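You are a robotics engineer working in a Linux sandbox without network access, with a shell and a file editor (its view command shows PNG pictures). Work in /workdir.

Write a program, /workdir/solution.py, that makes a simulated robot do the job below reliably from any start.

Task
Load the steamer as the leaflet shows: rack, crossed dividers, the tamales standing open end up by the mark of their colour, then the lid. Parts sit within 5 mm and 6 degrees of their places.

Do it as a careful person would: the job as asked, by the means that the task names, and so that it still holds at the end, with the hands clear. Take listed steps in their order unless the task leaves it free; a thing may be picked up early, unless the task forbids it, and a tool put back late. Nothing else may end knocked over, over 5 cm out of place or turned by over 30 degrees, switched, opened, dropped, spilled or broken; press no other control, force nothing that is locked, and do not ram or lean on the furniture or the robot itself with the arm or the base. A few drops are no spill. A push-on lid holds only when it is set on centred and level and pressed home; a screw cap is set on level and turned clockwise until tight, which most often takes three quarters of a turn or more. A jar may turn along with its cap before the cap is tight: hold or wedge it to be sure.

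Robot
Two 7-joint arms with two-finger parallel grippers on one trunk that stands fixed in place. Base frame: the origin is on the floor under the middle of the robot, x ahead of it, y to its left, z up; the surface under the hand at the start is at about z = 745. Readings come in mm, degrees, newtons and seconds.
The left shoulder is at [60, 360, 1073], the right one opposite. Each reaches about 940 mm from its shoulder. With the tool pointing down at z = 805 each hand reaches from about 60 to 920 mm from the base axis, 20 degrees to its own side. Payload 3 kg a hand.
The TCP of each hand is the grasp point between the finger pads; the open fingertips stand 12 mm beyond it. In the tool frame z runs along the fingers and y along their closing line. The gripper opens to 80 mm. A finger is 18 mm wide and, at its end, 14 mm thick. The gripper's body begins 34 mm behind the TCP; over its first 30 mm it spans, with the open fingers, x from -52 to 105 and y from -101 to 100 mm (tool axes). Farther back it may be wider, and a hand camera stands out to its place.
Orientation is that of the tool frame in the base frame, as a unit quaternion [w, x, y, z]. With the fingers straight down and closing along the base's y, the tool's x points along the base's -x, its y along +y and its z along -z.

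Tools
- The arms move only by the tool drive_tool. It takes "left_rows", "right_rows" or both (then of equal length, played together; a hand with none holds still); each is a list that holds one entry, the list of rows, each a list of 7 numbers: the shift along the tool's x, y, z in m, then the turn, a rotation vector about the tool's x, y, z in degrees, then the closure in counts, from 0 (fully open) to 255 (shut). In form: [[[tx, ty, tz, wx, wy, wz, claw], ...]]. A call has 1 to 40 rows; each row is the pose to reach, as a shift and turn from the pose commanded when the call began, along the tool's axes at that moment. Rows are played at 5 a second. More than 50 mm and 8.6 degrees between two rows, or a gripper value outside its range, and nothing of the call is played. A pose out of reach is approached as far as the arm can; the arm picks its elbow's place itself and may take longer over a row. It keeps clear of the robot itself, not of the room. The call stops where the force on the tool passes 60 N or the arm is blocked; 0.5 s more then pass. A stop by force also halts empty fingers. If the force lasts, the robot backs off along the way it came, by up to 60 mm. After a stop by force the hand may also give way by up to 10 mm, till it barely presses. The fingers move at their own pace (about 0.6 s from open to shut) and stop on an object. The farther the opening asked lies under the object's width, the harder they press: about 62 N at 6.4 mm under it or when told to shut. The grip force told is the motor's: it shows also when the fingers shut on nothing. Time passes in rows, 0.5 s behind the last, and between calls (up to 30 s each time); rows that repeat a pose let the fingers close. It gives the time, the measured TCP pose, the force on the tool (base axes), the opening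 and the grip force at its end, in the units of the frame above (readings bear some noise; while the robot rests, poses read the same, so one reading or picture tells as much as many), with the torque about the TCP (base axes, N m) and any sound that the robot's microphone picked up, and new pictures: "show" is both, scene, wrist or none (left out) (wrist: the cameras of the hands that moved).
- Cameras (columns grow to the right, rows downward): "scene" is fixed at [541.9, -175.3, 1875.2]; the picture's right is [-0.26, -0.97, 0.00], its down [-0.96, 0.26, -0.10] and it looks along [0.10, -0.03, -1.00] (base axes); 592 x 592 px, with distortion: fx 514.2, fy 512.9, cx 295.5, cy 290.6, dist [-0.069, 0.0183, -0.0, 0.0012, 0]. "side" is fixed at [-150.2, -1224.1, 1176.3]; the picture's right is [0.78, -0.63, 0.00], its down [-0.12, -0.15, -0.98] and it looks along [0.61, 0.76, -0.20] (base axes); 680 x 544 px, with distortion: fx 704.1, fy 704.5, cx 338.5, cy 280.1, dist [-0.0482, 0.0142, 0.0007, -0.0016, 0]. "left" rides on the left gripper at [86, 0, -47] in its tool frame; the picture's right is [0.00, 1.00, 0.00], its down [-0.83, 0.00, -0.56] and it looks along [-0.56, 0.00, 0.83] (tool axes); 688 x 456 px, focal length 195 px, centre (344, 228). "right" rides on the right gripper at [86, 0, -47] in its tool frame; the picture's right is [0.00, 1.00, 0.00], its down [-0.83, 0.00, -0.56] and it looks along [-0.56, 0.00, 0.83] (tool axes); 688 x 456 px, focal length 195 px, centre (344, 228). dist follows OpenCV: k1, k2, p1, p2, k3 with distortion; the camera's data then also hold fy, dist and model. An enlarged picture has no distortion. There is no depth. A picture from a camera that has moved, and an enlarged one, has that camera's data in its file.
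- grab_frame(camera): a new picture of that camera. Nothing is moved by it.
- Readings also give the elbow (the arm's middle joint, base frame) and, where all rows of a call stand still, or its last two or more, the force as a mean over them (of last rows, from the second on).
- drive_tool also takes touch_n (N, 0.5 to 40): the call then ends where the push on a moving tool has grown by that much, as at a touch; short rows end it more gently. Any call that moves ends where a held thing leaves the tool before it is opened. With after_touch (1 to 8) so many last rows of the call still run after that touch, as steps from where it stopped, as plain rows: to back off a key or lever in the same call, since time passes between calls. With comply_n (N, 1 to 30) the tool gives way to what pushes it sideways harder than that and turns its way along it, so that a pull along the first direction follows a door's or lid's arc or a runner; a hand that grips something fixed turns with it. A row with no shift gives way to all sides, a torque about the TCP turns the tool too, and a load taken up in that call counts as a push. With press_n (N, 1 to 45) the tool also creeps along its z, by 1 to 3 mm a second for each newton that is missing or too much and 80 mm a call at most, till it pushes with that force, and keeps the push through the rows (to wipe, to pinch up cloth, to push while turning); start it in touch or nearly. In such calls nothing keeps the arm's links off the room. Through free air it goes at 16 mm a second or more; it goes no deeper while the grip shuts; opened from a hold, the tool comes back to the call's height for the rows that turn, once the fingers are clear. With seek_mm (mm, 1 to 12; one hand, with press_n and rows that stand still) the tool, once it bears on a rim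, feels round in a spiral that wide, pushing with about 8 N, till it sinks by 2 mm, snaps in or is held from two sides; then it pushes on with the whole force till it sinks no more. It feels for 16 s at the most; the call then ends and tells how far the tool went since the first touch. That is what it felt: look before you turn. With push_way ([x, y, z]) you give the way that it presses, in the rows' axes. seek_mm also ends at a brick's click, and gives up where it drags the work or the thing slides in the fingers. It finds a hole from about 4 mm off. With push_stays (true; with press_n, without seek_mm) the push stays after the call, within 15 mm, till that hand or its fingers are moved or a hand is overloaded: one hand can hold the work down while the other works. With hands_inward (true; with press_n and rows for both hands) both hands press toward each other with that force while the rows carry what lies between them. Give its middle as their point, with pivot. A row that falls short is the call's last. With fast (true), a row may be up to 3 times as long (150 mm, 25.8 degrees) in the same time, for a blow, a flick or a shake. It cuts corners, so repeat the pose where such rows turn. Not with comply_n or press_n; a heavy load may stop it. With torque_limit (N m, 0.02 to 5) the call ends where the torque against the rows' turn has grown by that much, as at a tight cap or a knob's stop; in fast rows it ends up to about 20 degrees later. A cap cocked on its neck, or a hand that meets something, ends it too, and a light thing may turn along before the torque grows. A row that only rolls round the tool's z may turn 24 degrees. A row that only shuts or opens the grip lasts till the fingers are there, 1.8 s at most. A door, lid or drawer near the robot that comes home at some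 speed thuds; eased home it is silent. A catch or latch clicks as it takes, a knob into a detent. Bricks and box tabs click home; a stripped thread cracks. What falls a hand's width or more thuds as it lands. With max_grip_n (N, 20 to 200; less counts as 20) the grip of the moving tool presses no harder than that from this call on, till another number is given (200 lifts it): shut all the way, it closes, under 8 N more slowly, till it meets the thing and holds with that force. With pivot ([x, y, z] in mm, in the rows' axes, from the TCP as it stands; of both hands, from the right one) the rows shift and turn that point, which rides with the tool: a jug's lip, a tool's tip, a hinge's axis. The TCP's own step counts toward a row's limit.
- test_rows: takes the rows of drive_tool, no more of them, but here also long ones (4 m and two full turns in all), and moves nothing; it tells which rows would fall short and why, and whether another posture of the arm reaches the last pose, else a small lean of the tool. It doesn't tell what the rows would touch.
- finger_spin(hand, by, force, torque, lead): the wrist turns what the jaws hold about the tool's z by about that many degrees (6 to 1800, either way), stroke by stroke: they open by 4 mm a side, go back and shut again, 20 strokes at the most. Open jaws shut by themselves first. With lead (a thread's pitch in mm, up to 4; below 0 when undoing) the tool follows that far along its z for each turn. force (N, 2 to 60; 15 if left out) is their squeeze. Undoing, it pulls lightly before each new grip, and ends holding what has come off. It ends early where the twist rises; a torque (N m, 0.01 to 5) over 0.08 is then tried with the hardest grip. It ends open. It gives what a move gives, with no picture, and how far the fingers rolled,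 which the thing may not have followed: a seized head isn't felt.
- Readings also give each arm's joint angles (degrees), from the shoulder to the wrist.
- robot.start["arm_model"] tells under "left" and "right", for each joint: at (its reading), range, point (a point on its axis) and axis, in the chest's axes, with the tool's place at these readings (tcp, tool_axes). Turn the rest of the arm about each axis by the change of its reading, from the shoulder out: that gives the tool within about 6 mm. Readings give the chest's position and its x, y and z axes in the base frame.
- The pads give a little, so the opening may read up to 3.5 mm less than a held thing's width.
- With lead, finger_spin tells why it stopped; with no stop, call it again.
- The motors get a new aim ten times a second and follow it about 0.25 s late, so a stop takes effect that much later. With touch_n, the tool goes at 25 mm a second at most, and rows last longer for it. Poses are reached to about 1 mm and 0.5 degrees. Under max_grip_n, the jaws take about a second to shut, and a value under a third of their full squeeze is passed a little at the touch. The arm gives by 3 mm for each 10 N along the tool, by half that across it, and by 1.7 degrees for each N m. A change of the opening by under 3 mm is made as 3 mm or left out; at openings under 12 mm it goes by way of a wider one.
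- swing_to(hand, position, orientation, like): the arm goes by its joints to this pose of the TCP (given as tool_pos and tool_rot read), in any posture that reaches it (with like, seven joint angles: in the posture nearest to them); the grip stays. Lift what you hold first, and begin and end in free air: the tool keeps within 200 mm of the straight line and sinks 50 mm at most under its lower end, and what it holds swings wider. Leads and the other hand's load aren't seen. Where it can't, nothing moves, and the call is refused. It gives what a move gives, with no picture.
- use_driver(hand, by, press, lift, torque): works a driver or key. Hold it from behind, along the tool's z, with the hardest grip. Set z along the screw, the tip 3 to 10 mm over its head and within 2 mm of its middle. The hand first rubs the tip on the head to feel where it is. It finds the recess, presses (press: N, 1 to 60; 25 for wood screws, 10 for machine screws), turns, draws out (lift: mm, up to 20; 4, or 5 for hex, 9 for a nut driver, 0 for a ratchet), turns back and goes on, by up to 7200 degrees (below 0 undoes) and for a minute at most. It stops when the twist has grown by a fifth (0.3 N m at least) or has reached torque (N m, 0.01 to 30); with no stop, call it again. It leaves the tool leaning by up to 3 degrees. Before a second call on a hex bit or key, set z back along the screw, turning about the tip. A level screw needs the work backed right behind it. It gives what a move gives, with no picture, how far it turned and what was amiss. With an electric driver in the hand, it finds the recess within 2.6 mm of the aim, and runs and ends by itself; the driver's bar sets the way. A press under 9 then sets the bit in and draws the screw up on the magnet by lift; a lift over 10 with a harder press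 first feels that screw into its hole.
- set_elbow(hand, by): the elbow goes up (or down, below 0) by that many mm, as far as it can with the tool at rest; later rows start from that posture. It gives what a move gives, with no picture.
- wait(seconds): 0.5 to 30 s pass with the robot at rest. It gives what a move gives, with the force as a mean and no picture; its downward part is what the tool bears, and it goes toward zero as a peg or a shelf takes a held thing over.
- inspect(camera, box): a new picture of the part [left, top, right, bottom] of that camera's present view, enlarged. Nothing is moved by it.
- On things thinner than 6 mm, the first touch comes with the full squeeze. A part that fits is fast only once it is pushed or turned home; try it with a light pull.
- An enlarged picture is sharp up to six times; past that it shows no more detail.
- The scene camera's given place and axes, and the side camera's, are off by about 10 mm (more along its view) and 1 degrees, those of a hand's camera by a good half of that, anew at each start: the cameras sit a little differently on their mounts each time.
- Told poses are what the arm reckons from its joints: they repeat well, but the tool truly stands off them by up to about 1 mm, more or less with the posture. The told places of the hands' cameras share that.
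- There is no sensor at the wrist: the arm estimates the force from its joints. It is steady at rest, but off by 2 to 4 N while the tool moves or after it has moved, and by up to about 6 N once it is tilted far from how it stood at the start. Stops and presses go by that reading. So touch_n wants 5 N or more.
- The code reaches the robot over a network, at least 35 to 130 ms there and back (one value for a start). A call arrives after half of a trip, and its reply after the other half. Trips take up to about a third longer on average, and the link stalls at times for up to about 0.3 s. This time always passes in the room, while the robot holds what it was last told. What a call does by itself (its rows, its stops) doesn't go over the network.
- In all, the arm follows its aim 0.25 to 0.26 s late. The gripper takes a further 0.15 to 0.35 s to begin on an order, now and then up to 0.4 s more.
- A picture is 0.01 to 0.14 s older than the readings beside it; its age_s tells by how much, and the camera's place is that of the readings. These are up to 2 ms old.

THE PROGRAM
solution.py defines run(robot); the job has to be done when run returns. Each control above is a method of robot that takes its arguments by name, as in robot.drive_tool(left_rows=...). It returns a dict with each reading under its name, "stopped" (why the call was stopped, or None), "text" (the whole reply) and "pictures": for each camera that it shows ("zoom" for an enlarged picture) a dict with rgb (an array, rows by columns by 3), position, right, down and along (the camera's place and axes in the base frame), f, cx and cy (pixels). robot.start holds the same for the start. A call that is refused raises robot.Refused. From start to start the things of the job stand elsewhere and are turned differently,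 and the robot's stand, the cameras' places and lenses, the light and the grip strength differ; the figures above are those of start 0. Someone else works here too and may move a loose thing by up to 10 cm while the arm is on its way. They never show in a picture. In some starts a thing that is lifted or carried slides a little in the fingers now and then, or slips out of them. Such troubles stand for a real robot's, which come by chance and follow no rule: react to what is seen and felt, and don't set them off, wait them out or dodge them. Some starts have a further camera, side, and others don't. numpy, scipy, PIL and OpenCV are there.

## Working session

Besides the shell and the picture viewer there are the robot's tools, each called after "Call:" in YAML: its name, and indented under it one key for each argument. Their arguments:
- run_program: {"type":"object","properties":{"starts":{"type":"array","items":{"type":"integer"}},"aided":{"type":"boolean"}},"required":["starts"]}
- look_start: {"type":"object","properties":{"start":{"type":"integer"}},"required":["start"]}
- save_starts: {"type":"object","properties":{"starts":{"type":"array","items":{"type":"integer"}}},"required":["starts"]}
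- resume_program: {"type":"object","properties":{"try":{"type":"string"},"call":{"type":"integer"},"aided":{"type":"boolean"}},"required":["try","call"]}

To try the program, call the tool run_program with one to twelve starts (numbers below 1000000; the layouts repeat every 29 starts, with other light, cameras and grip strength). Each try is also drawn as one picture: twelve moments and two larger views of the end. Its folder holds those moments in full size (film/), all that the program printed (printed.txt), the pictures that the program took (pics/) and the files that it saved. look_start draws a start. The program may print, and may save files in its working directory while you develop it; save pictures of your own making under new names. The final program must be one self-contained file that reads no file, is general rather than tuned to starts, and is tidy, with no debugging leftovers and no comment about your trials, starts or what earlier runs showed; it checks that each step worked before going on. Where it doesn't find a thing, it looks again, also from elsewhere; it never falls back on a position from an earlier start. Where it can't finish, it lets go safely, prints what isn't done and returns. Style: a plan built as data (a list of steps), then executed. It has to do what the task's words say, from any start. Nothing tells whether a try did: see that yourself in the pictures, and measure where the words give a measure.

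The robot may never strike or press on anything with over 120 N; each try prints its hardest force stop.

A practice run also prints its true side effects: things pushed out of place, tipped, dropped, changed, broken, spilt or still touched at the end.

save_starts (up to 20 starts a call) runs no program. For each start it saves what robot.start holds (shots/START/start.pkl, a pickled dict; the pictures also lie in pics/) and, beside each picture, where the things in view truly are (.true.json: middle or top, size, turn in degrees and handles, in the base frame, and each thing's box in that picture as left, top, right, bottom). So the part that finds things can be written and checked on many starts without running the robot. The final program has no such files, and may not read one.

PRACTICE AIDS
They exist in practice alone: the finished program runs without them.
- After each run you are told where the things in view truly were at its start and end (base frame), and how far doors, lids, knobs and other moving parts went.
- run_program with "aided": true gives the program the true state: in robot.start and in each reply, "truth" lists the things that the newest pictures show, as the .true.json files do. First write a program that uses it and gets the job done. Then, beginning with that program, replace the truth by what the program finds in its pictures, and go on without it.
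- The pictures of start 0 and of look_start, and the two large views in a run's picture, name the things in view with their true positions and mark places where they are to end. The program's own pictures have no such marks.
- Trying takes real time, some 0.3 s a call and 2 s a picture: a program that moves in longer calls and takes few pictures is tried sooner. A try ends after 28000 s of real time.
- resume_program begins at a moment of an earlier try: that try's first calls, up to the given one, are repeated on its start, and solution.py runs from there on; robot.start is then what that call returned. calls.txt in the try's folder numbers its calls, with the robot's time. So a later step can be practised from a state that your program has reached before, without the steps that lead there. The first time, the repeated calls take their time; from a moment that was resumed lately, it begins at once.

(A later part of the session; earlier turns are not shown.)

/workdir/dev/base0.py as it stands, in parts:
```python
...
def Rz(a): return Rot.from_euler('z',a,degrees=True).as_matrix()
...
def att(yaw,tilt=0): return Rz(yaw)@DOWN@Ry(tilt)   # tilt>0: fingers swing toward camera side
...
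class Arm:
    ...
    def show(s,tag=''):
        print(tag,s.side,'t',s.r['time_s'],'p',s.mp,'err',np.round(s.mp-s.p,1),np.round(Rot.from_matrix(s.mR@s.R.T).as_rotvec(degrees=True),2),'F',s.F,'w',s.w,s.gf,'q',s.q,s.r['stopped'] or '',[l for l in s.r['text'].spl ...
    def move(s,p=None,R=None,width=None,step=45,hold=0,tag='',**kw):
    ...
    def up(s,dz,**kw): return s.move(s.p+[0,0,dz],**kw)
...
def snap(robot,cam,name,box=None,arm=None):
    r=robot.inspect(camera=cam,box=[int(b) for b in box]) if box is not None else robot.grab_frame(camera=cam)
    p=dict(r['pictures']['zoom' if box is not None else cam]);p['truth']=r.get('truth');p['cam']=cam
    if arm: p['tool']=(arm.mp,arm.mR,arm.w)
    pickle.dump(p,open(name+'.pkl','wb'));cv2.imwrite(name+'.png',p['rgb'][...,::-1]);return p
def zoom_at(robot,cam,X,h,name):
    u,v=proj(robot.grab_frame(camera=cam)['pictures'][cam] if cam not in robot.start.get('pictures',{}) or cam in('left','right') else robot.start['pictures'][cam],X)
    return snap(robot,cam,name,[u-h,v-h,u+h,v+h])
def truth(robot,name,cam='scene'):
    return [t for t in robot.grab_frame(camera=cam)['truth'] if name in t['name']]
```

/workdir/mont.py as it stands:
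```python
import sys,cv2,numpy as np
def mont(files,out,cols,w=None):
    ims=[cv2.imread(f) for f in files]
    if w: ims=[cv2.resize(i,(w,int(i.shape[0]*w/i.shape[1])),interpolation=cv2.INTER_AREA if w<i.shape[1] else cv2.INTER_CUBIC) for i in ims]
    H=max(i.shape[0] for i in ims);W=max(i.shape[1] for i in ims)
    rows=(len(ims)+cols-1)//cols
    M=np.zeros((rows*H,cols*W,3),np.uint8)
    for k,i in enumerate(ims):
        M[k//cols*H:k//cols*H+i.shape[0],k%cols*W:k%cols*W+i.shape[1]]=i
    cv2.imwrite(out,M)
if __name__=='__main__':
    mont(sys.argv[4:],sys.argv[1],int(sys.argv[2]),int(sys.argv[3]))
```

View /workdir/v/a.png

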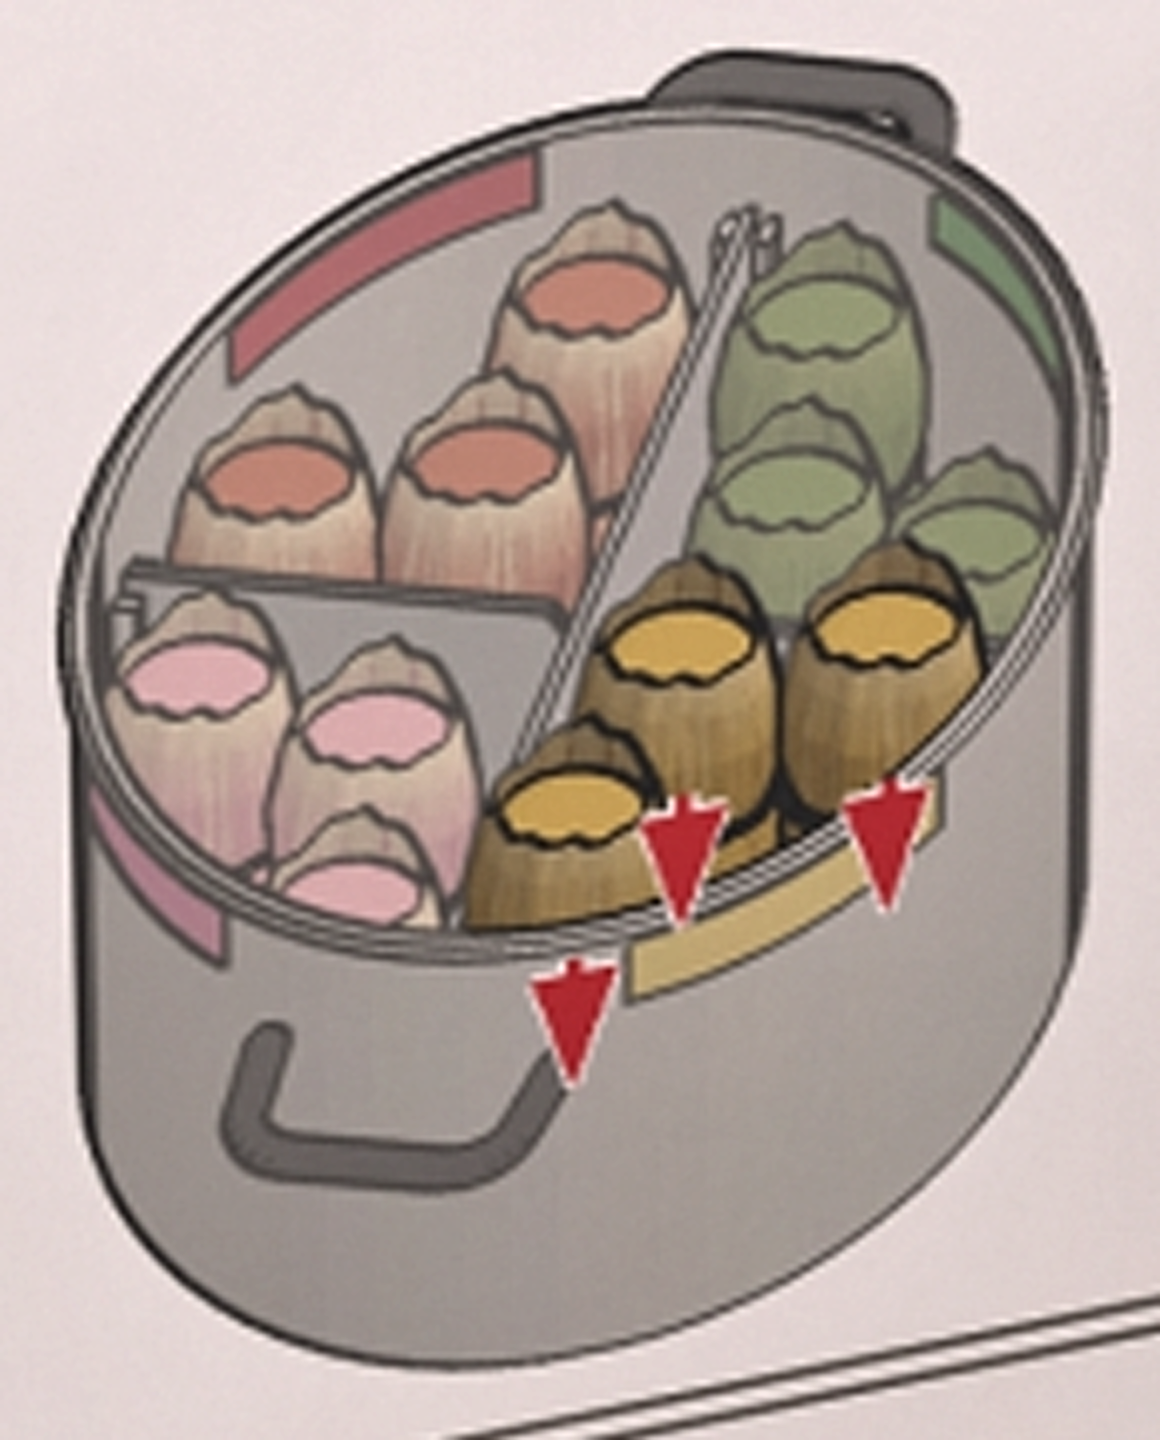

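```bash
cd /workdir; sed -i "s/if not l.startswith(('left_','right_','chest','time_s','truth'))/if not l.startswith(('left_','right_','chest','time_s','truth')) and 'joints allow' not in l/" dev/base0.py; cat > dev/e2.py <<'E'
def T(robot,n): print('   TRUTH',[(t['name'],t['centre'],t['yaw'],t['tilt'],t['foot_top_z']) for t in truth(robot,n)])
def run(robot):
    R=Arm(robot,'right');L=Arm(robot,'left')
    R.move([695,-440,900],att(0),width=45)
    for d in (3,6,9,13,18,25,40):
        R.move([695,-440,858-d+12],width=45)
        R.move(width=0,max_grip_n=20,tag=f'depth {d}')
        if d in(13,25): snap(robot,'right',f'g{d}',arm=R)
        R.move(width=45)
    R.move([695,-440,1000])
    R.move([650,-250,1020],att(100))
    R.move([800,-60,1000],att(202,25))
    R.move([844,-35,880],att(202,25),width=36)
    snap(robot,'right','r0',arm=R)
    R.move([844,-35,803],touch_n=10)
    R.move(width=0,max_grip_n=200,tag='post')
    snap(robot,'right','r1',arm=R)
    R.move([844,-35,1000],step=25)
    T(robot,'rack')
    L.move([480,60,1020],att(-20,-50))
    zoom_at(robot,'left',R.p-[0,0,30],50,'legs')
    zoom_at(robot,'side',R.p-[0,0,30],50,'legs2')
    L.move([400,200,1100],att(0))
    R.move([795,-249,1000],att(189,25),step=25)
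    snap(robot,'right','r2',arm=R)
    R.move([795,-249,900],step=20)
    R.move([795,-249,870],touch_n=8,step=2,tag='rimtouch')
    R.up(2)
    snap(robot,'right','r3',arm=R)
    print(truth(robot,'rack','right'))
    R.move(width=30,hold=3,tag='drop')
    R.move([700,-400,1050],att(150))
    T(robot,'steamer')
    zoom_at(robot,'scene',[795,-249,850],60,'pot')
E
cat dev/base0.py dev/e2.py > solution.py
```

```text
(no output)
```

Call:
run_program:
  starts: [0]
  aided: true

```text
start 0: the program ran to its end; ended at 76 s after 50 calls; force stops 0; side effects: none; picture: runs/007_start0/film.png
truly, at the start (base frame, mm): steamer pot middle [795.0, -249.0, 829.0], turned -93.0 degrees; steamer rack middle [844.0, -35.0, 781.0], turned 1.0 degrees; lower divider middle [838.0, -134.0, 801.0], turned -3.0 degrees; upper divider middle [826.0, -399.0, 801.0], turned -3.0 degrees; green tamal middle [656.0, -655.0, 797.0], turned 2.0 degrees; green tamal middle [585.0, -436.0, 797.0], turned 61.0 degrees; green tamal middle [714.0, -18.0, 806.0], turned -93.0 degrees; red tamal middle [692.0, -507.0, 806.0], turned -93.0 degrees; red tamal middle [711.0, -85.0, 806.0], turned -93.0 degrees; red tamal middle [652.0, 52.0, 806.0], turned -93.0 degrees; pink tamal middle [695.0, -440.0, 806.0], turned -93.0 degrees; pink tamal middle [717.0, 49.0, 806.0], turned -93.0 degrees; pink tamal middle [649.0, -15.0, 806.0], turned -93.0 degrees; yellow tamal middle [689.0, -574.0, 806.0], turned -93.0 degrees; yellow tamal middle [626.0, -504.0, 806.0], turned -93.0 degrees; yellow tamal middle [645.0, -82.0, 806.0], turned -93.0 degrees
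truly, at the end (base frame, mm): steamer pot middle [795.0, -249.0, 829.0], turned -93.0 degrees; steamer rack middle [795.0, -249.0, 785.0], turned -12.0 degrees; lower divider middle [838.0, -138.0, 801.0], turned -3.0 degrees; upper divider middle [826.0, -399.0, 801.0], turned -3.0 degrees; green tamal middle [656.0, -655.0, 797.0], turned 2.0 degrees; green tamal middle [585.0, -436.0, 797.0], turned 61.0 degrees; green tamal middle [714.0, -18.0, 806.0], turned -93.0 degrees; red tamal middle [692.0, -507.0, 806.0], turned -93.0 degrees; red tamal middle [711.0, -85.0, 806.0], turned -93.0 degrees; red tamal middle [652.0, 52.0, 806.0], turned -93.0 degrees; pink tamal middle [695.0, -439.0, 806.0], turned -93.0 degrees; pink tamal middle [717.0, 49.0, 806.0], turned -93.0 degrees; pink tamal middle [649.0, -15.0, 806.0], turned -93.0 degrees; yellow tamal middle [689.0, -574.0, 806.0], turned -93.0 degrees; yellow tamal middle [626.0, -504.0, 806.0], turned -93.0 degrees; yellow tamal middle [645.0, -82.0, 806.0], turned -93.0 degrees
, -165.0]  []
 right t 49.6 p [843.6 -34.9 802.4] err [-0.4  0.1 -0.6] [-0.28  0.13 -0.09] F [-3.5 -0.3  2.5] w 36.2 0.1 q [9.5, 70.8, 21.9, 56.9, -33.0, 32.1, -164.6]  []
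post right t 50.8 p [843.7 -34.9 802.4] err [-0.3  0.1 -0.6] [-0.28  0.13 -0.09] F [-3.1 -0.9  2.6] w 13.9 62.2 q [9.5, 70.8, 21.9, 56.9, -33.0, 32.1, -164.6]  []
 right t 54.0 p [844.  -35.2 999.3] err [ 0.  -0.2 -0.7] [-0.28  0.13 -0.09] F [-3.5 -1.4  0.2] w 13.9 62.4 q [6.2, 53.1, 27.7, 60.7, -28.9, 46.7, -167.3]  []
   TRUTH [('steamer rack', [844.0, -35.0, 978.0], 1.0, 0, [952.0, 1004.0])]
 left t 56.9 p [ 479.6   60.5 1019.8] err [-0.4  0.5 -0.2] [0.04 0.04 0.32] F [ 0.9 -1.7  0.4] w 80.0 0.1 q [-46.2, -31.0, 73.3, 153.7, -44.5, -22.0, 68.4]  []
 left t 60.1 p [ 399.7  199.7 1099.8] err [-0.3 -0.3 -0.2] [-0.34 -0.23 -0.23] F [-1.6 -2.4  1. ] w 80.0 0.1 q [35.3, -32.6, -9.0, 145.7, -5.1, 66.4, 29.5]  []
 right t 63.5 p [ 794.6 -249.2  999.8] err [-0.4 -0.2 -0.2] [-0.1   0.07 -0.09] F [-1.7 -1.4  0. ] w 13.9 61.5 q [-16.4, 30.8, 28.0, 98.4, -24.8, 30.7, -165.1]  []
 right t 65.8 p [ 795.  -248.9  899.5] err [ 0.   0.1 -0.5] [-0.13  0.07  0.02] F [-1.8 -1.   1. ] w 13.9 61.6 q [-12.2, 39.6, 21.9, 98.9, -31.6, 21.2, -159.7]  []
rimtouch right t 70.1 p [ 795.3 -249.1  879. ] err [ 0.3 -0.1  9. ] [-0.14  0.21  0.02] F [-2.5 -2.2  2.8] w 13.9 61.5 q [-11.3, 41.8, 20.6, 98.3, -32.8, 19.5, -158.7] stopped in row 18 (right hand): the force on the tool changed by as much as was asked; the commanded pose now lies on the row's line, as far along as the tool got ["stopped in row 18 (right hand): the force on the tool changed by as much as was asked; the commanded pose now lies on the row's line, as far along as the tool got"]
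 right t 71.0 p [ 795.3 -248.7  880.3] err [ 0.   0.4 -0.7] [-0.11 -0.01 -0.02] F [-2.5 -2.2  1.7] w 13.9 61.9 q [-11.3, 41.6, 20.6, 98.4, -32.8, 19.6, -158.7]  []
[{'name': 'steamer rack', 'centre': [796.0, -249.0, 859.0], 'size': [150.0, 150.0, 52.0], 'yaw': -12.0, 'tilt': 0, 'foot_top_z': [833.0, 886.0]}]
drop right t 72.8 p [ 795.4 -248.8  880.5] err [ 0.1  0.3 -0.5] [-0.1  -0.14 -0.02] F [-2.3 -2.1  2.8] w 29.9 0.1 q [-11.3, 41.6, 20.7, 98.3, -32.8, 19.6, -158.7]  []
 right t 75.2 p [ 698.6 -400.  1049.4] err [-1.4  0.  -0.6] [ 0.05 -0.25 -0.13] F [-3.6 -0.4  0.2] w 29.9 0.0 q [-25.3, 18.2, 24.5, 99.3, -8.3, 64.0, -148.1]  []
   TRUTH [('steamer pot', [795.0, -249.0, 829.0], -93.0, 0, [755.0, 904.0]), ('steamer rack', [795.0, -249.0, 785.0], -12.0, 0, [758.0, 811.0])]
```

```bash
cd /workdir; cd runs/007_start0; grep depth printed.txt | cut -c1-135; sed -n 23,27p printed.txt; python3 ../../mont.py ../../v/a.png 3 600 g13.png r0.png r1.png legs.png legs2.png r2.png r3.png pot.png
```

```text
depth 3 right t 5.8 p [ 694.9 -440.2  866.4] err [-0.1 -0.2 -0.6] [0.   0.11 0.  ] F [-2.6 -2.7  1.5] w 21.8 16.7 q [-5.5, 30.8, -1.8, 
depth 6 right t 10.3 p [ 695.  -439.9  863.9] err [ 0.   0.1 -0.1] [-0.11  0.11  0.  ] F [-1.4 -1.7  2.1] w 22.6 16.8 q [-5.5, 31.1, -1
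depth 9 right t 14.5 p [ 695.1 -440.   860.7] err [ 0.1  0.  -0.3] [-0.23  0.11  0.  ] F [-1.9 -1.7  1.1] w 23.6 16.3 q [-5.4, 31.4, -1
depth 13 right t 19.0 p [ 695.  -440.   856.3] err [ 0.   0.  -0.7] [-0.23  0.11  0.11] F [-0.8 -1.2  1.8] w 24.9 15.9 q [-5.4, 31.9, -
depth 18 right t 23.9 p [ 695.4 -440.1  852.1] err [ 0.4 -0.1  0.1] [-0.11  0.    0.11] F [-1.4 -2.2  0.3] w 26.3 16.7 q [-5.5, 32.4, -
depth 25 right t 28.0 p [ 695.1 -440.   845.2] err [0.1 0.  0.2] [-0.23  0.    0.11] F [-1.6 -2.3  0.8] w 28.5 16.6 q [-5.5, 33.1, -1.8
depth 40 right t 32.3 p [ 695.1 -439.8  830.4] err [0.1 0.2 0.4] [-0.23  0.    0.11] F [-3.2 -1.3  1.8] w 30.2 16.0 q [-5.5, 34.8, -1.7
 right t 35.4 p [ 695.1 -439.6 1000.7] err [0.1 0.4 0.7] [-0.23  0.    0.11] F [-2.7 -1.6  0.3] w 45.2 0.0 q [-5.2, 19.5, -2.1, 102.8, 0.6, 57.6, -7.6]  []
 right t 39.8 p [ 650.  -249.6 1020.2] err [0.  0.4 0.2] [ 0.09 -0.07 -0.02] F [-2.4 -0.7  0.8] w 45.2 0.0 q [-3.3, 12.0, 14.7, 111.2, -3.6, 57.1, -86.9]  []
 right t 44.2 p [799.8 -59.4 999.2] err [-0.2  0.6 -0.8] [-0.06  0.17 -0.05] F [-3.3 -2.   0.6] w 45.2 0.0 q [0.2, 41.6, 28.7, 81.4, -28.3, 38.1, -164.6]  []
 right t 45.8 p [843.8 -34.7 880.5] err [-0.2  0.3  0.5] [-0.15  0.04 -0.07] F [-3.9 -2.3  2.6] w 36.2 0.1 q [7.7, 61.9, 24.0, 62.0, -31.7, 36.4, -165.0]  []
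 right t 49.6 p [843.6 -34.9 802.4] err [-0.4  0.1 -0.6] [-0.28  0.13 -0.09] F [-3.5 -0.3  2.5] w 36.2 0.1 q [9.5, 70.8, 21.9, 56.9, -33.0, 32.1, -164.6]  []
```

View /workdir/v/a.png

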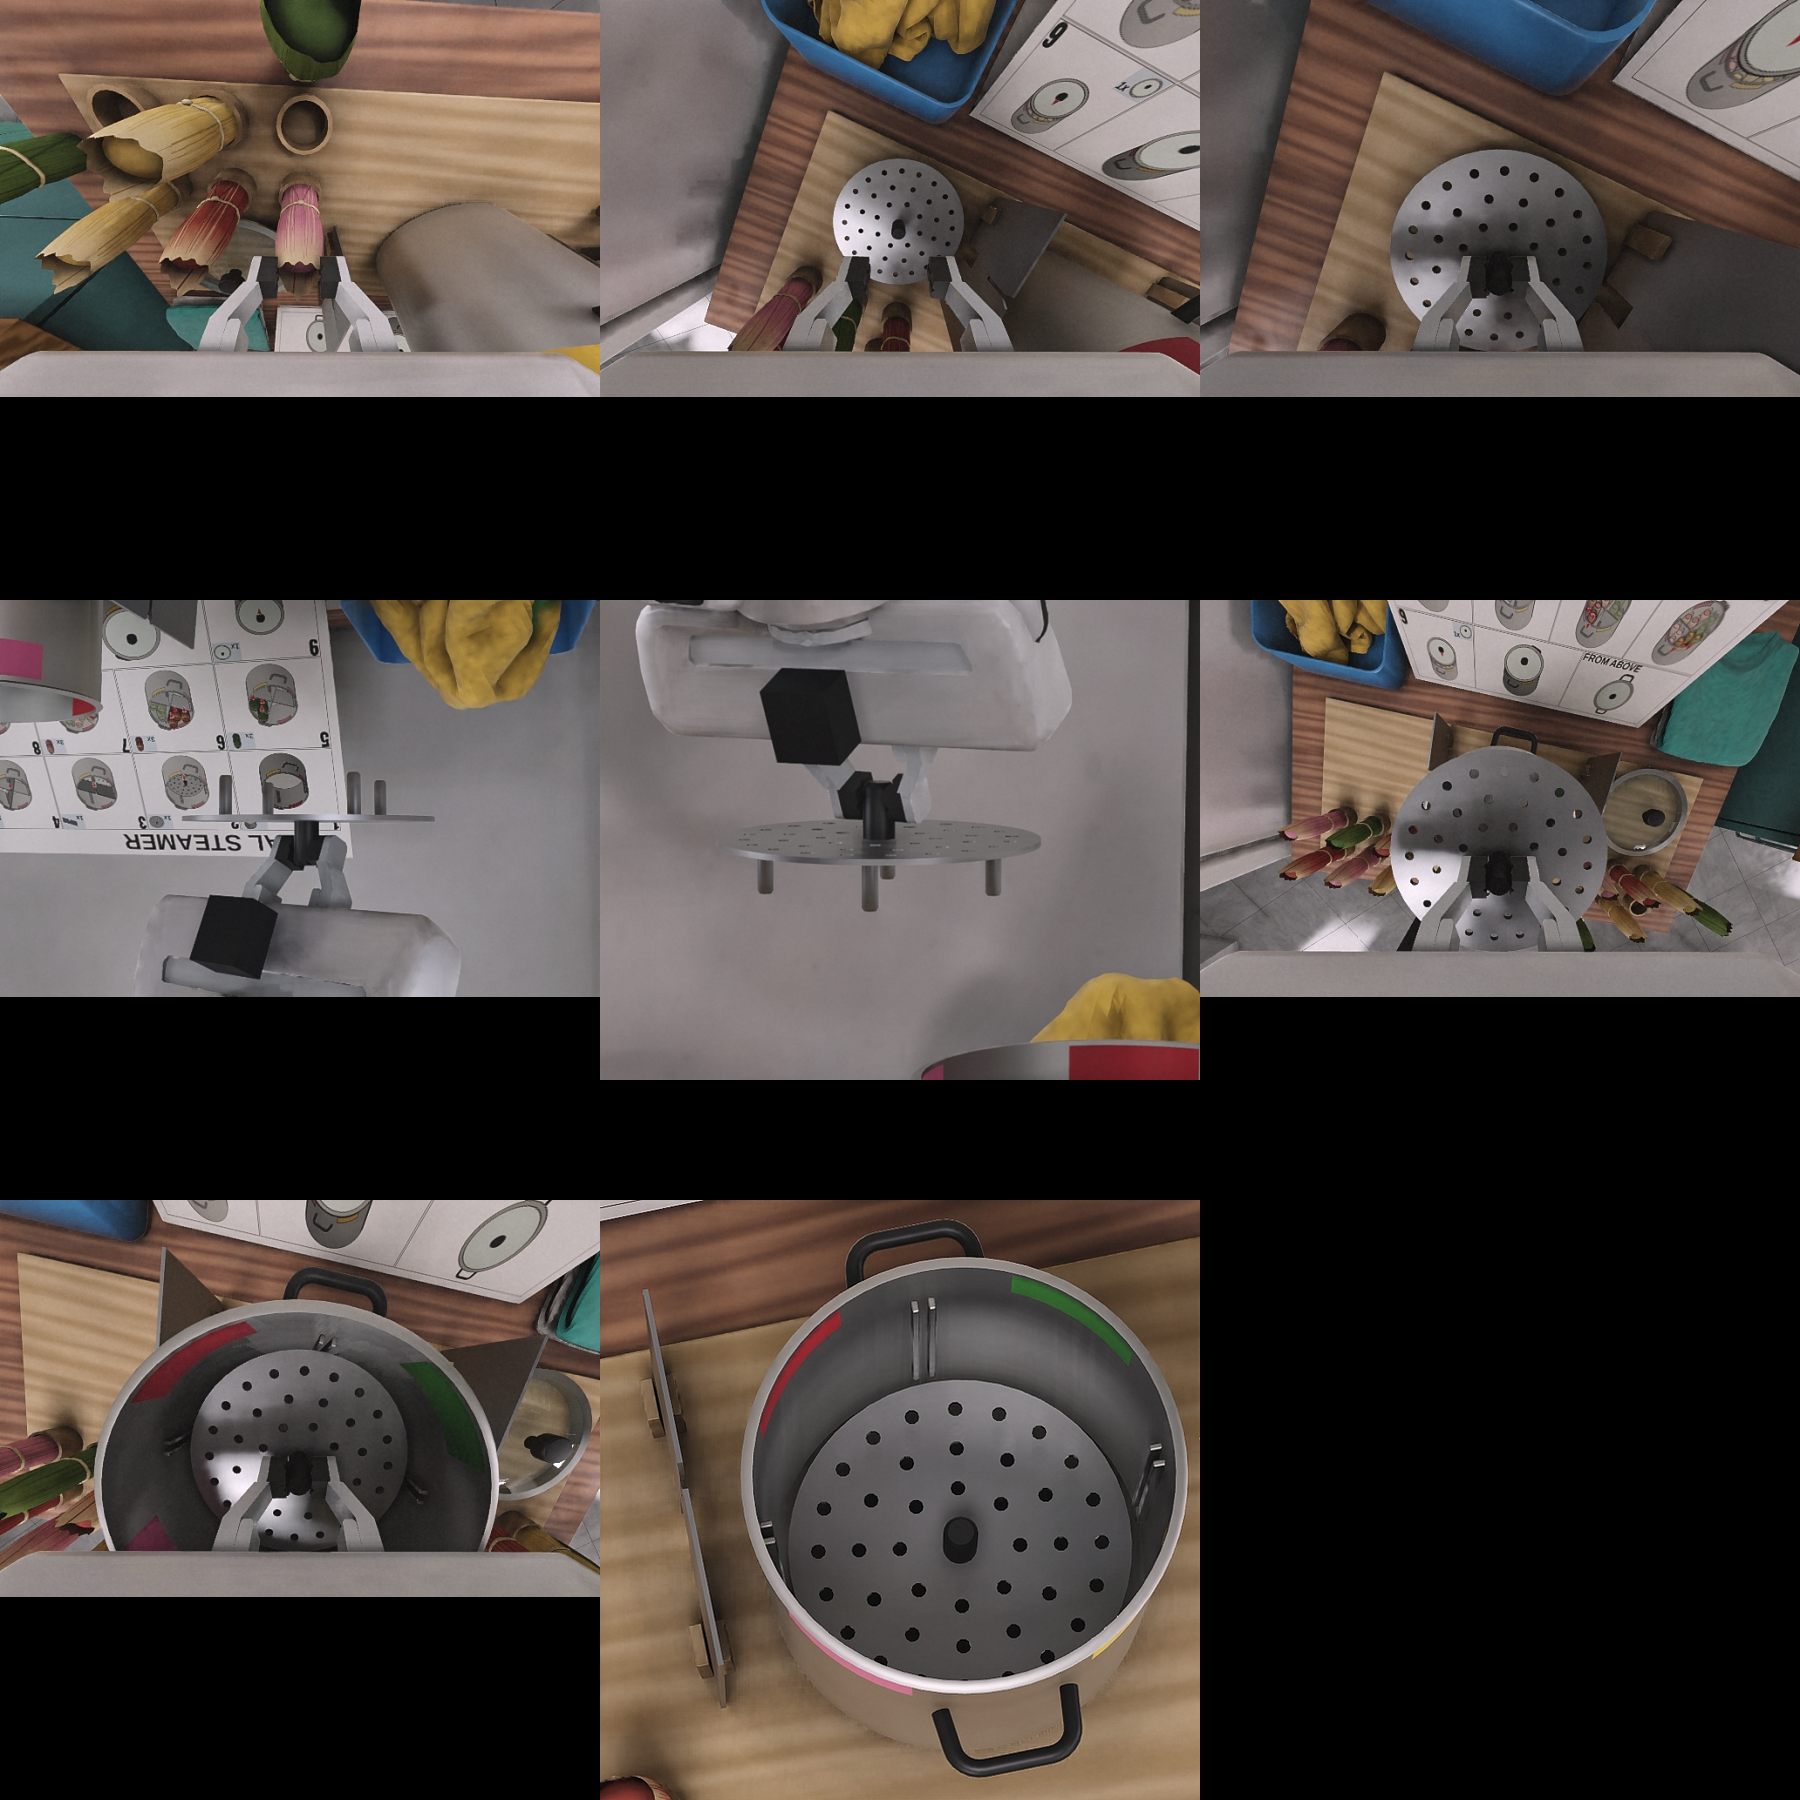

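```bash
cd /workdir; tail -8 runs/007_start0/calls.txt | cut -c1-200; sed -i "s/'q',s.q,s.r\['stopped'\] or '',/'q',np.round(s.q).astype(int),/" dev/base0.py; cat > dev/e3.py <<'E'
def T(robot,n,cam='scene'):
    tt=truth(robot,n,cam);print('   TRUTH',[(t['name'],t['centre'],t['yaw'],t['tilt'],t['foot_top_z']) for t in tt]);return tt
def run(robot):
    R=Arm(robot,'right');t0=time.time()
    P=np.array([795,-249,0.])
    for nm,c,yaw in (('lower',[838,-139,0.],87),('upper',[826,-399,0.],177)):
        G=att(177,18);off=np.array([-20.,0,0]);tip=Rz(-3)@off+[0,0,848-13]-G[:,2]*12
        R.move(c+tip+[0,0,130],G,width=25)
        R.move(c+tip+[0,0,40]);snap(robot,'right',nm+'0',arm=R)
        R.move(c+tip,step=15);R.move(width=0,tag='grip')
        R.up(175,step=25);T(robot,nm,'right')
        D=Rz(yaw-177)
        R.move(P+D@tip+[0,0,165],D@G)
        snap(robot,'right',nm+'1',arm=R);T(robot,nm,'right')
        R.move(P+D@tip+[0,0,130],step=6,touch_n=6)
        snap(robot,'right',nm+'2',arm=R);snap(robot,'right',nm+'2z',[200,100,488,300],arm=R)
        R.move(P+D@tip+[0,0,34],step=6,touch_n=6,tag='insert')
        snap(robot,'right',nm+'3',arm=R);T(robot,nm,'right')
        R.move(width=14);R.up(100);T(robot,'er ','right')
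    for i,(c,top,sl,g,gap,tilt) in enumerate([([656,-655],848,(60.5,-20.3),14,8,14),([585,-436],848,(20.3,-60.5),20,22,14),([714,-18],858,(26,-26),14,16,25)]):
        d=Rz(-3)@[*sl,0];yaw=np.degrees(np.arctan2(d[1],d[0]))+180
        y0=170 if i<2 else 200
        G=att(y0,tilt);tip=np.array([0,0,-g])-G[:,2]*12;c=np.array([*c,top])
        R.move(c+tip+[0,0,130],G,width=45)
        R.move(c+tip+[0,0,45]);snap(robot,'right',f't{i}a',[244,140,444,330],arm=R)
        R.move(c+tip,step=15);R.move(width=0,max_grip_n=20,tag='grip')
        R.up(180,step=30)
        D=Rz(yaw-y0);e=P+d+D@tip+[0,0,886]
        R.move(e+[0,0,140],D@G,step=35);print('want',P+d)
        snap(robot,'right',f't{i}b',[244,140,444,350],arm=R);T(robot,'green','right')
        R.move(e+[0,0,gap],step=20,tag='down');T(robot,'green','right')
        R.move(width=R.w+5,tag='open');R.up(80);T(robot,'green','right')
    R.move([600,-450,1050],att(100))
    zoom_at(robot,'scene',[795,-249,850],60,'pot');print(time.time()-t0)
    print('\n'*1500)
E
cat dev/base0.py dev/e3.py > solution.py
```

```text
43 70.1 s drive_tool
44 71.0 s drive_tool
45 71.0 s grab_frame
46 71.2 s grab_frame
47 72.8 s drive_tool
48 75.2 s drive_tool
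49 75.3 s grab_frame
50 75.5 s inspect
```

Call:
resume_program:
  try: "007_start0"
  call: 48
  aided: true

```text
start 0: the program ran to its end; ended at 190 s after 83 calls; force stops 1, the hardest at 73 N; side effects: none; picture: runs/008_start0/film.png
truly, at the start (base frame, mm): steamer pot middle [795.0, -249.0, 829.0], turned -93.0 degrees; steamer rack middle [844.0, -35.0, 781.0], turned 1.0 degrees; lower divider middle [838.0, -134.0, 801.0], turned -3.0 degrees; upper divider middle [826.0, -399.0, 801.0], turned -3.0 degrees; green tamal middle [656.0, -655.0, 797.0], turned 2.0 degrees; green tamal middle [585.0, -436.0, 797.0], turned 61.0 degrees; green tamal middle [714.0, -18.0, 806.0], turned -93.0 degrees; red tamal middle [692.0, -507.0, 806.0], turned -93.0 degrees; red tamal middle [711.0, -85.0, 806.0], turned -93.0 degrees; red tamal middle [652.0, 52.0, 806.0], turned -93.0 degrees; pink tamal middle [695.0, -440.0, 806.0], turned -93.0 degrees; pink tamal middle [717.0, 49.0, 806.0], turned -93.0 degrees; pink tamal middle [649.0, -15.0, 806.0], turned -93.0 degrees; yellow tamal middle [689.0, -574.0, 806.0], turned -93.0 degrees; yellow tamal middle [626.0, -504.0, 806.0], turned -93.0 degrees; yellow tamal middle [645.0, -82.0, 806.0], turned -93.0 degrees
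truly, at the end (base frame, mm): steamer pot middle [795.0, -249.0, 829.0], turned -93.0 degrees; steamer rack middle [795.0, -249.0, 785.0], turned -12.0 degrees; lower divider middle [838.0, -138.0, 801.0], turned -3.0 degrees; upper divider middle [826.0, -399.0, 801.0], turned -3.0 degrees; green tamal middle [854.0, -274.0, 836.0], turned -11.0 degrees; green tamal middle [807.0, -310.0, 836.0], turned -3.0 degrees; green tamal middle [816.0, -275.0, 836.0], turned -160.0 degrees; red tamal middle [692.0, -507.0, 806.0], turned -93.0 degrees; red tamal middle [711.0, -85.0, 806.0], turned -93.0 degrees; red tamal middle [652.0, 52.0, 806.0], turned -93.0 degrees; pink tamal middle [695.0, -439.0, 806.0], turned -93.0 degrees; pink tamal middle [717.0, 49.0, 806.0], turned -93.0 degrees; pink tamal middle [649.0, -15.0, 806.0], turned -93.0 degrees; yellow tamal middle [689.0, -574.0, 806.0], turned -93.0 degrees; yellow tamal middle [627.0, -504.0, 806.0], turned -93.0 degrees; yellow tamal middle [646.0, -82.0, 806.0], turned -93.0 degrees
TRUTH [('green tamal', [854.0, -274.0, 836.0], -11.0, 0, [785.0, 887.0]), ('green tamal', [807.0, -310.0, 836.0], -3.0, 0, [785.0, 887.0]), ('green tamal', [819.0, -276.0, 847.0], -159.0, 2, [795.0, 899.0])]
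open right t 185.3 p [ 815.8 -270.7  899.3] err [-0.4  1.9  0.4] [ 0.66 -0.08 -0.2 ] F [-3.3 -4.1  2.1] w 28.5 0.0 q [ -9  47  26  82 -52  51 -92] ['stops so far: 1, the hardest at 73 N']
 right t 186.5 p [ 815.1 -271.7  979.7] err [-1.1  0.9  0.8] [ 0.66 -0.08 -0.2 ] F [-3.6 -1.3  2.2] w 28.5 0.1 q [-10  40  28  82 -48  57 -97] ['stops so far: 1, the hardest at 73 N']
   TRUTH [('green tamal', [854.0, -274.0, 836.0], -11.0, 0, [785.0, 887.0]), ('green tamal', [807.0, -310.0, 836.0], -3.0, 0, [785.0, 887.0]), ('green tamal', [816.0, -275.0, 836.0], -160.0, 0, [785.0, 887.0])]
 right t 189.3 p [ 598.6 -450.2 1047.9] err [-1.4 -0.2 -2.1] [ 0.5  -0.12 -0.1 ] F [-0.5 -0.7  0.3] w 28.5 0.0 q [ -44    1   34  121    0   58 -109] ['stops so far: 1, the hardest at 73 N']
119.451003074646
```

```bash
cd /workdir; cd runs/008_start0; grep -v '^$' printed.txt | sed "s/\['stops so far[^]]*\]//; s/right t//; s/\.0\([],]\)/\1/g" | cut -c1-230; python3 ../../mont.py ../../v/a.png 3 600 lower0.png lower1.png upper0.png t0a.png t0b.png pot.png
```

```text
  77.8 p [ 813.2 -136.5  976.1] err [-1.1  1.3 -0.3] [-0.04  0.04  0.32] F [-2.7 -1.   0.9] w 24.9 0.1 q [  -1   43   25   78  -30   48 -144] []
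  79.1 p [ 814.  -135.8  900.9] err [-0.3  2.  14.5] [-0.62 -0.51  0.24] F [-5.8 -2.6 22.8] w 25.0 0.4 q [   1   48   22   79  -34   41 -140] []
  80.6 p [ 818.6 -133.2  896.7] err [ 4.3  4.6 50.3] [-2.15 -1.3   0.23] F [-4.6 -1.1 -0.4] w 24.9 0.1 q [   3   49   20   78  -36   41 -139] 
grip  81.8 p [ 817.8 -131.2  899.1] err [-0.8  2.   2.4] [ 0.33 -0.23  0.06] F [-5.  -1.7 -0.4] w 0.0 47.3 q [   3   49   20   78  -35   41 -139] 
  84.6 p [ 816.9 -133.2 1073.4] err [-1.7  0.   1.7] [ 0.33 -0.23  0.06] F [-1.  -0.4  0.1] w 0.0 47.3 q [   1   39   26   71  -29   58 -146] 
   TRUTH [('lower divider', [838, -138, 801], -3, 4, [755, 848])]
  88.7 p [ 794.4 -224.9 1012.2] err [-1.8  0.4  0.8] [ 0.57 -0.32  0.01] F [-1.7 -3.7  1.4] w 0.0 47.5 q [ 10  46   8  59 -22  82 -67] 
   TRUTH [('lower divider', [838, -138, 801], -3, 4, [755, 848])]
  91.4 p [ 794.9 -224.6  976.8] err [-1.3  0.7  0.4] [ 0.5  -0.24 -0.  ] F [-1.3 -2.3  3. ] w 0.0 46.9 q [ 10  47   7  62 -22  78 -66] 
insert  97.4 p [ 795.  -224.   881.4] err [-1.2  1.3  1. ] [ 0.57 -0.32  0.01] F [-3.5 -3.3  4. ] w 0.0 47.4 q [ 10  52   7  66 -24  69 -62] 
   TRUTH [('lower divider', [838, -138, 801], -3, 4, [755, 848])]
  98.8 p [ 795.  -224.   881.5] err [-1.2  1.3  1.1] [ 0.57 -0.32  0.01] F [-3.5 -3.3  4. ] w 14.0 0.1 q [ 10  52   7  66 -24  69 -62] 
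  100.3 p [ 794.9 -224.3  981.3] err [-1.3  1.   0.9] [ 0.58 -0.16 -0.01] F [-3.9 -2.9  0.1] w 14.0 0.1 q [ 10  47   7  62 -22  78 -66] 
   TRUTH [('steamer pot', [795, -249, 829], -93, 0, [755, 904]), ('steamer rack', [795, -249, 785], -13, 0, [758, 811]), ('lower divider', [838, -138, 801], -3, 4, [755, 848]), ('upper divider', [826, -399, 801], -3, 2, [755, 848]
  104.4 p [ 801.2 -396.9  975.6] err [-1.1  0.9 -0.8] [ 0.67 -0.21  0.21] F [-3.6 -1.5  2. ] w 25.0 0.1 q [ -26   34   27   94  -22   38 -167] 
  105.8 p [ 801.4 -396.   884.7] err [-0.9  1.8 -1.7] [ 0.69 -0.21  0.09] F [-2.8 -1.8  3. ] w 25.0 0.0 q [ -23   42   23   94  -27   30 -164] 
  107.3 p [ 803.1 -393.9  871.1] err [ 0.8  3.9 24.7] [ 4.58 -0.78  1.06] F [-12.3  -2.2  41.3] w 25.0 0.3 q [ -26   45   26   94  -25   28 -167] 
grip  108.5 p [ 803.3 -393.8  871. ] err [ 1.   4.  24.6] [ 4.8  -0.9   1.09] F [-10.5  -2.5  40.3] w 0.0 46.7 q [ -27   45   26   94  -25   28 -167] 
  111.3 p [ 801.2 -397.3 1020.9] err [-1.1  0.5 -0.5] [ 0.71 -0.21 -0.02] F [-3.8 -1.6  0.1] w 0.0 47.3 q [ -28   31   30   92  -21   43 -168] 
   TRUTH [('upper divider', [826, -399, 801], -3, 2, [755, 848])]
  113.2 p [ 769.6 -247.2 1012.6] err [-1.7  0.6  1.2] [ 0.57 -0.2   0.07] F [-1.2 -2.7  2.5] w 0.0 47.3 q [ -17   28   30   98  -25   41 -152] 
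   TRUTH [('upper divider', [826, -399, 801], -3, 2, [755, 848])]
  115.9 p [ 770.  -246.4  977. ] err [-1.3  1.4  0.6] [ 0.69 -0.21  0.09] F [-3.7 -0.7  4.3] w 0.0 47.2 q [ -16   30   28  100  -28   38 -150] 
insert  121.9 p [ 770.4 -245.7  881.5] err [-0.9  2.1  1.1] [ 0.69 -0.21  0.09] F [-2.5 -0.8  2.2] w 0.0 47.1 q [ -12   39   23  100  -34   29 -145] 
   TRUTH [('upper divider', [826, -399, 801], -3, 2, [755, 848])]
  123.6 p [ 770.4 -245.7  881.5] err [-0.9  2.1  1.1] [ 0.69 -0.21  0.09] F [-2.6 -0.8  2.2] w 14.0 0.0 q [ -12   39   23  100  -34   29 -145] 
  125.0 p [ 770.4 -247.5  981.3] err [-0.9  0.3  0.9] [ 0.71 -0.21 -0.02] F [-2.2 -1.   0. ] w 14.0 0.1 q [ -16   30   29   99  -28   38 -150] 
   TRUTH [('steamer pot', [795, -249, 829], -93, 0, [755, 904]), ('steamer rack', [795, -249, 785], -13, 0, [758, 811]), ('lower divider', [838, -138, 801], -3, 4, [755, 848]), ('upper divider', [826, -399, 801], -3, 2, [755, 848]
  128.7 p [ 652.3 -654.4  972.3] err [-0.8  0.1 -3.3] [ 0.69 -0.35  0.38] F [-3.3  0.4  3. ] w 45.0 0.1 q [ -55   22   29  111  -10   36 -192] 
  130.1 p [ 652.5 -652.6  886.5] err [-0.6  1.9 -4.1] [ 0.75 -0.13  0.04] F [-2.9 -0.7  1.2] w 45.0 0.1 q [ -51   31   25  112  -15   27 -188] 
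  131.8 p [ 652.7 -652.3  841.6] err [-0.4  2.2 -4. ] [ 0.75 -0.13  0.04] F [-3.  -1.7  2. ] w 45.0 0.3 q [ -49   36   22  112  -18   23 -186] 
grip  134.4 p [ 652.7 -652.2  841.5] err [-0.4  2.3 -4.1] [ 0.75 -0.13  0.04] F [-2.9 -1.7  1.9] w 26.3 16.5 q [ -49   36   22  112  -18   23 -186] 
  136.8 p [ 651.6 -654.2 1021.6] err [-1.5  0.3 -4. ] [ 0.64 -0.12  0.03] F [-3.3 -2.5 -1.1] w 26.3 16.3 q [ -57   18   32  109   -7   42 -193] 
  141.2 p [ 849.8 -270.6 1024. ] err [-1.9  0.8  0.4] [ 0.75 -0.05  0.28] F [-3.2 -3.1  1.1] w 26.3 16.9 q [  -9   45   26   65  -28   62 -139] 
want [ 854.35466694 -272.43850491    0.        ]
   TRUTH [('green tamal', [853, -273, 980], -9, 1, [928, 1032]), ('green tamal', [585, -436, 797], 61, 0, [745, 848]), ('green tamal', [714, -18, 806], -93, 0, [755, 858])]
down  144.2 p [ 850.8 -269.5  892.4] err [-0.9  1.9  0.8] [ 0.74 -0.04  0.4 ] F [-3.1 -1.2  2.3] w 26.3 16.7 q [  -8   53   23   70  -32   49 -136] 
   TRUTH [('green tamal', [854, -272, 848], -9, 1, [796, 900]), ('green tamal', [585, -436, 797], 61, 0, [745, 848]), ('green tamal', [714, -18, 806], -93, 0, [755, 858])]
open  145.3 p [ 850.8 -269.4  892.4] err [-0.9  2.   0.8] [ 0.81 -0.07 -0.18] F [-2.9 -1.3  3.3] w 31.4 0.0 q [  -8   53   23   70  -31   50 -135] 
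  146.5 p [ 850.7 -270.5  972.7] err [-1.   0.9  1.1] [ 0.81 -0.07 -0.18] F [-3.1 -3.7  1. ] w 31.4 0.1 q [  -9   48   25   69  -29   57 -138] 
   TRUTH [('green tamal', [854, -274, 836], -11, 0, [785, 887]), ('green tamal', [585, -436, 797], 61, 0, [745, 848]), ('green tamal', [714, -18, 806], -93, 0, [755, 858])]
  149.5 p [ 581.5 -435.2  967.6] err [-0.6  0.3 -2. ] [ 0.81 -0.49  0.27] F [-2.  -1.2  0.6] w 45.3 0.1 q [ -43    0   35  140    1   25 -179] 
  150.7 p [ 580.7 -433.2  882.2] err [-1.4  2.3 -2.4] [ 0.61 -0.23  0.14] F [-5.1 -1.5  1.7] w 45.3 0.0 q [ -38   13   27  141  -20   14 -164] 
  152.5 p [ 581.3 -433.3  838. ] err [-0.8  2.2 -1.6] [ 0.61 -0.23  0.14] F [-3.6 -2.1  2. ] w 45.3 0.2 q [ -31   20   18  140  -30    9 -156] 
grip  154.9 p [ 581.2 -433.5  837.8] err [-0.9  2.  -1.8] [ 0.73 -0.24  0.15] F [-3.6 -2.1  2.1] w 27.2 18.1 q [ -31   20   18  140  -30    9 -156] 
  157.3 p [ 580.6 -435.  1018. ] err [-1.5  0.5 -1.6] [ 0.62 -0.12  0.14] F [-4.1 -1.1 -1.2] w 27.2 17.7 q [ -44   -7   36  138    8   34 -184] 
  160.3 p [ 809.9 -306.8 1017. ] err [-1.4  0.9 -0.6] [ 0.65 -0.07 -0.14] F [-3.7 -4.9  0. ] w 27.2 17.6 q [-10  43  27  68 -33  74 -86] 
want [ 812.1058542  -310.47950676    0.        ]
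   TRUTH [('green tamal', [854, -274, 836], -11, 0, [785, 887]), ('green tamal', [810, -311, 977], -3, 2, [925, 1029]), ('green tamal', [714, -18, 806], -93, 0, [755, 858])]
down  163.0 p [ 810.3 -306.6  899.5] err [-1.   1.1 -0.1] [ 0.67 -0.21  0.04] F [-1.4 -1.5  2. ] w 27.2 17.4 q [-11  50  26  74 -37  62 -81] 
   TRUTH [('green tamal', [854, -274, 836], -11, 0, [785, 887]), ('green tamal', [811, -311, 859], -3, 2, [807, 911]), ('green tamal', [714, -18, 806], -93, 0, [755, 858])]
open  164.1 p [ 810.5 -305.5  899.7] err [-0.8  2.2  0.1] [ 0.67 -0.21  0.04] F [-1.5 -1.7  2.3] w 32.2 0.0 q [-11  50  26  74 -37  62 -81] 
  165.3 p [ 810.1 -306.6  979.8] err [-1.2  1.1  0.2] [ 0.67 -0.21  0.04] F [-1.1 -1.7  0.6] w 32.2 0.1 q [-11  44  27  71 -34  70 -84] 
   TRUTH [('green tamal', [854, -274, 836], -11, 0, [785, 887]), ('green tamal', [807, -310, 836], -3, 0, [785, 887]), ('green tamal', [714, -18, 806], -93, 0, [755, 858])]
  169.6 p [707.  -19.  987.8] err [-2.2  0.7  2.9] [ 0.67 -0.22  0.07] F [-3.  -0.8  0.5] w 45.2 0.2 q [ -13   37   48  100  -50   36 -141] 
  170.8 p [707.5 -18.3 902.9] err [-1.7  1.4  3. ] [ 0.71 -0.32 -0.04] F [-1.2 -1.7  2.6] w 45.2 0.0 q [  -8   44   40   99  -58   29 -134] 
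  172.7 p [708.1 -18.2 856.7] err [-1.1  1.5  1.8] [ 0.69 -0.21 -0.04] F [-3.4 -0.1  2.4] w 45.2 0.1 q [  -5   48   35   97  -62   26 -131] 
grip  175.5 p [707.8 -17.8 857.5] err [-1.4  1.9  2.6] [ 0.72 -0.21 -0.15] F [-3.2 -0.7  2.4] w 24.1 17.5 q [  -5   48   36   97  -62   26 -131] 
  177.9 p [ 707.4  -19.7 1037.3] err [-1.8  0.   2.4] [ 0.69 -0.21 -0.04] F [-3.1 -2.6 -0.9] w 24.1 17.3 q [ -16   34   52   98  -45   40 -145] 
  181.2 p [ 814.8 -272.2 1023.3] err [-1.4  0.4  0.4] [ 0.68 -0.06  0.28] F [-3.1 -0.1  1.4] w 23.5 17.3 q [-12  38  31  80 -46  61 -99] 
want [ 819.60363304 -276.32510277    0.        ]
   TRUTH [('green tamal', [854, -274, 836], -11, 0, [785, 887]), ('green tamal', [807, -310, 836], -3, 0, [785, 887]), ('green tamal', [818, -277, 970], -160, 2, [918, 1023])]
down  184.0 p [ 815.6 -270.6  899.6] err [-0.6  2.   0.7] [ 0.67 -0.03  0.43] F [-3.5 -3.4  1.6] w 23.5 16.8 q [ -9  46  26  82 -52  51 -92] 
   TRUTH [('green tamal', [854, -274, 836], -11, 0, [785, 887]), ('green tamal', [807, -310, 836], -3, 0, [785, 887]), ('green tamal', [819, -276, 847], -159, 2, [795, 899])]
open  185.3 p [ 815.8 -270.7  899.3] err [-0.4  1.9  0.4] [ 0.66 -0.08 -0.2 ] F [-3.3 -4.1  2.1] w 28.5 0.0 q [ -9  47  26  82 -52  51 -92] 
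  186.5 p [ 815.1 -271.7  979.7] err [-1.1  0.9  0.8] [ 0.66 -0.08 -0.2 ] F [-3.6 -1.3  2.2] w 28.5 0.1 q [-10  40  28  82 -48  57 -97] 
   TRUTH [('green tamal', [854, -274, 836], -11, 0, [785, 887]), ('green tamal', [807, -310, 836], -3, 0, [785, 887]), ('green tamal', [816, -275, 836], -160, 0, [785, 887])]
  189.3 p [ 598.6 -450.2 1047.9] err [-1.4 -0.2 -2.1] [ 0.5  -0.12 -0.1 ] F [-0.5 -0.7  0.3] w 28.5 0.0 q [ -44    1   34  121    0   58 -109] 
119.451003074646
```

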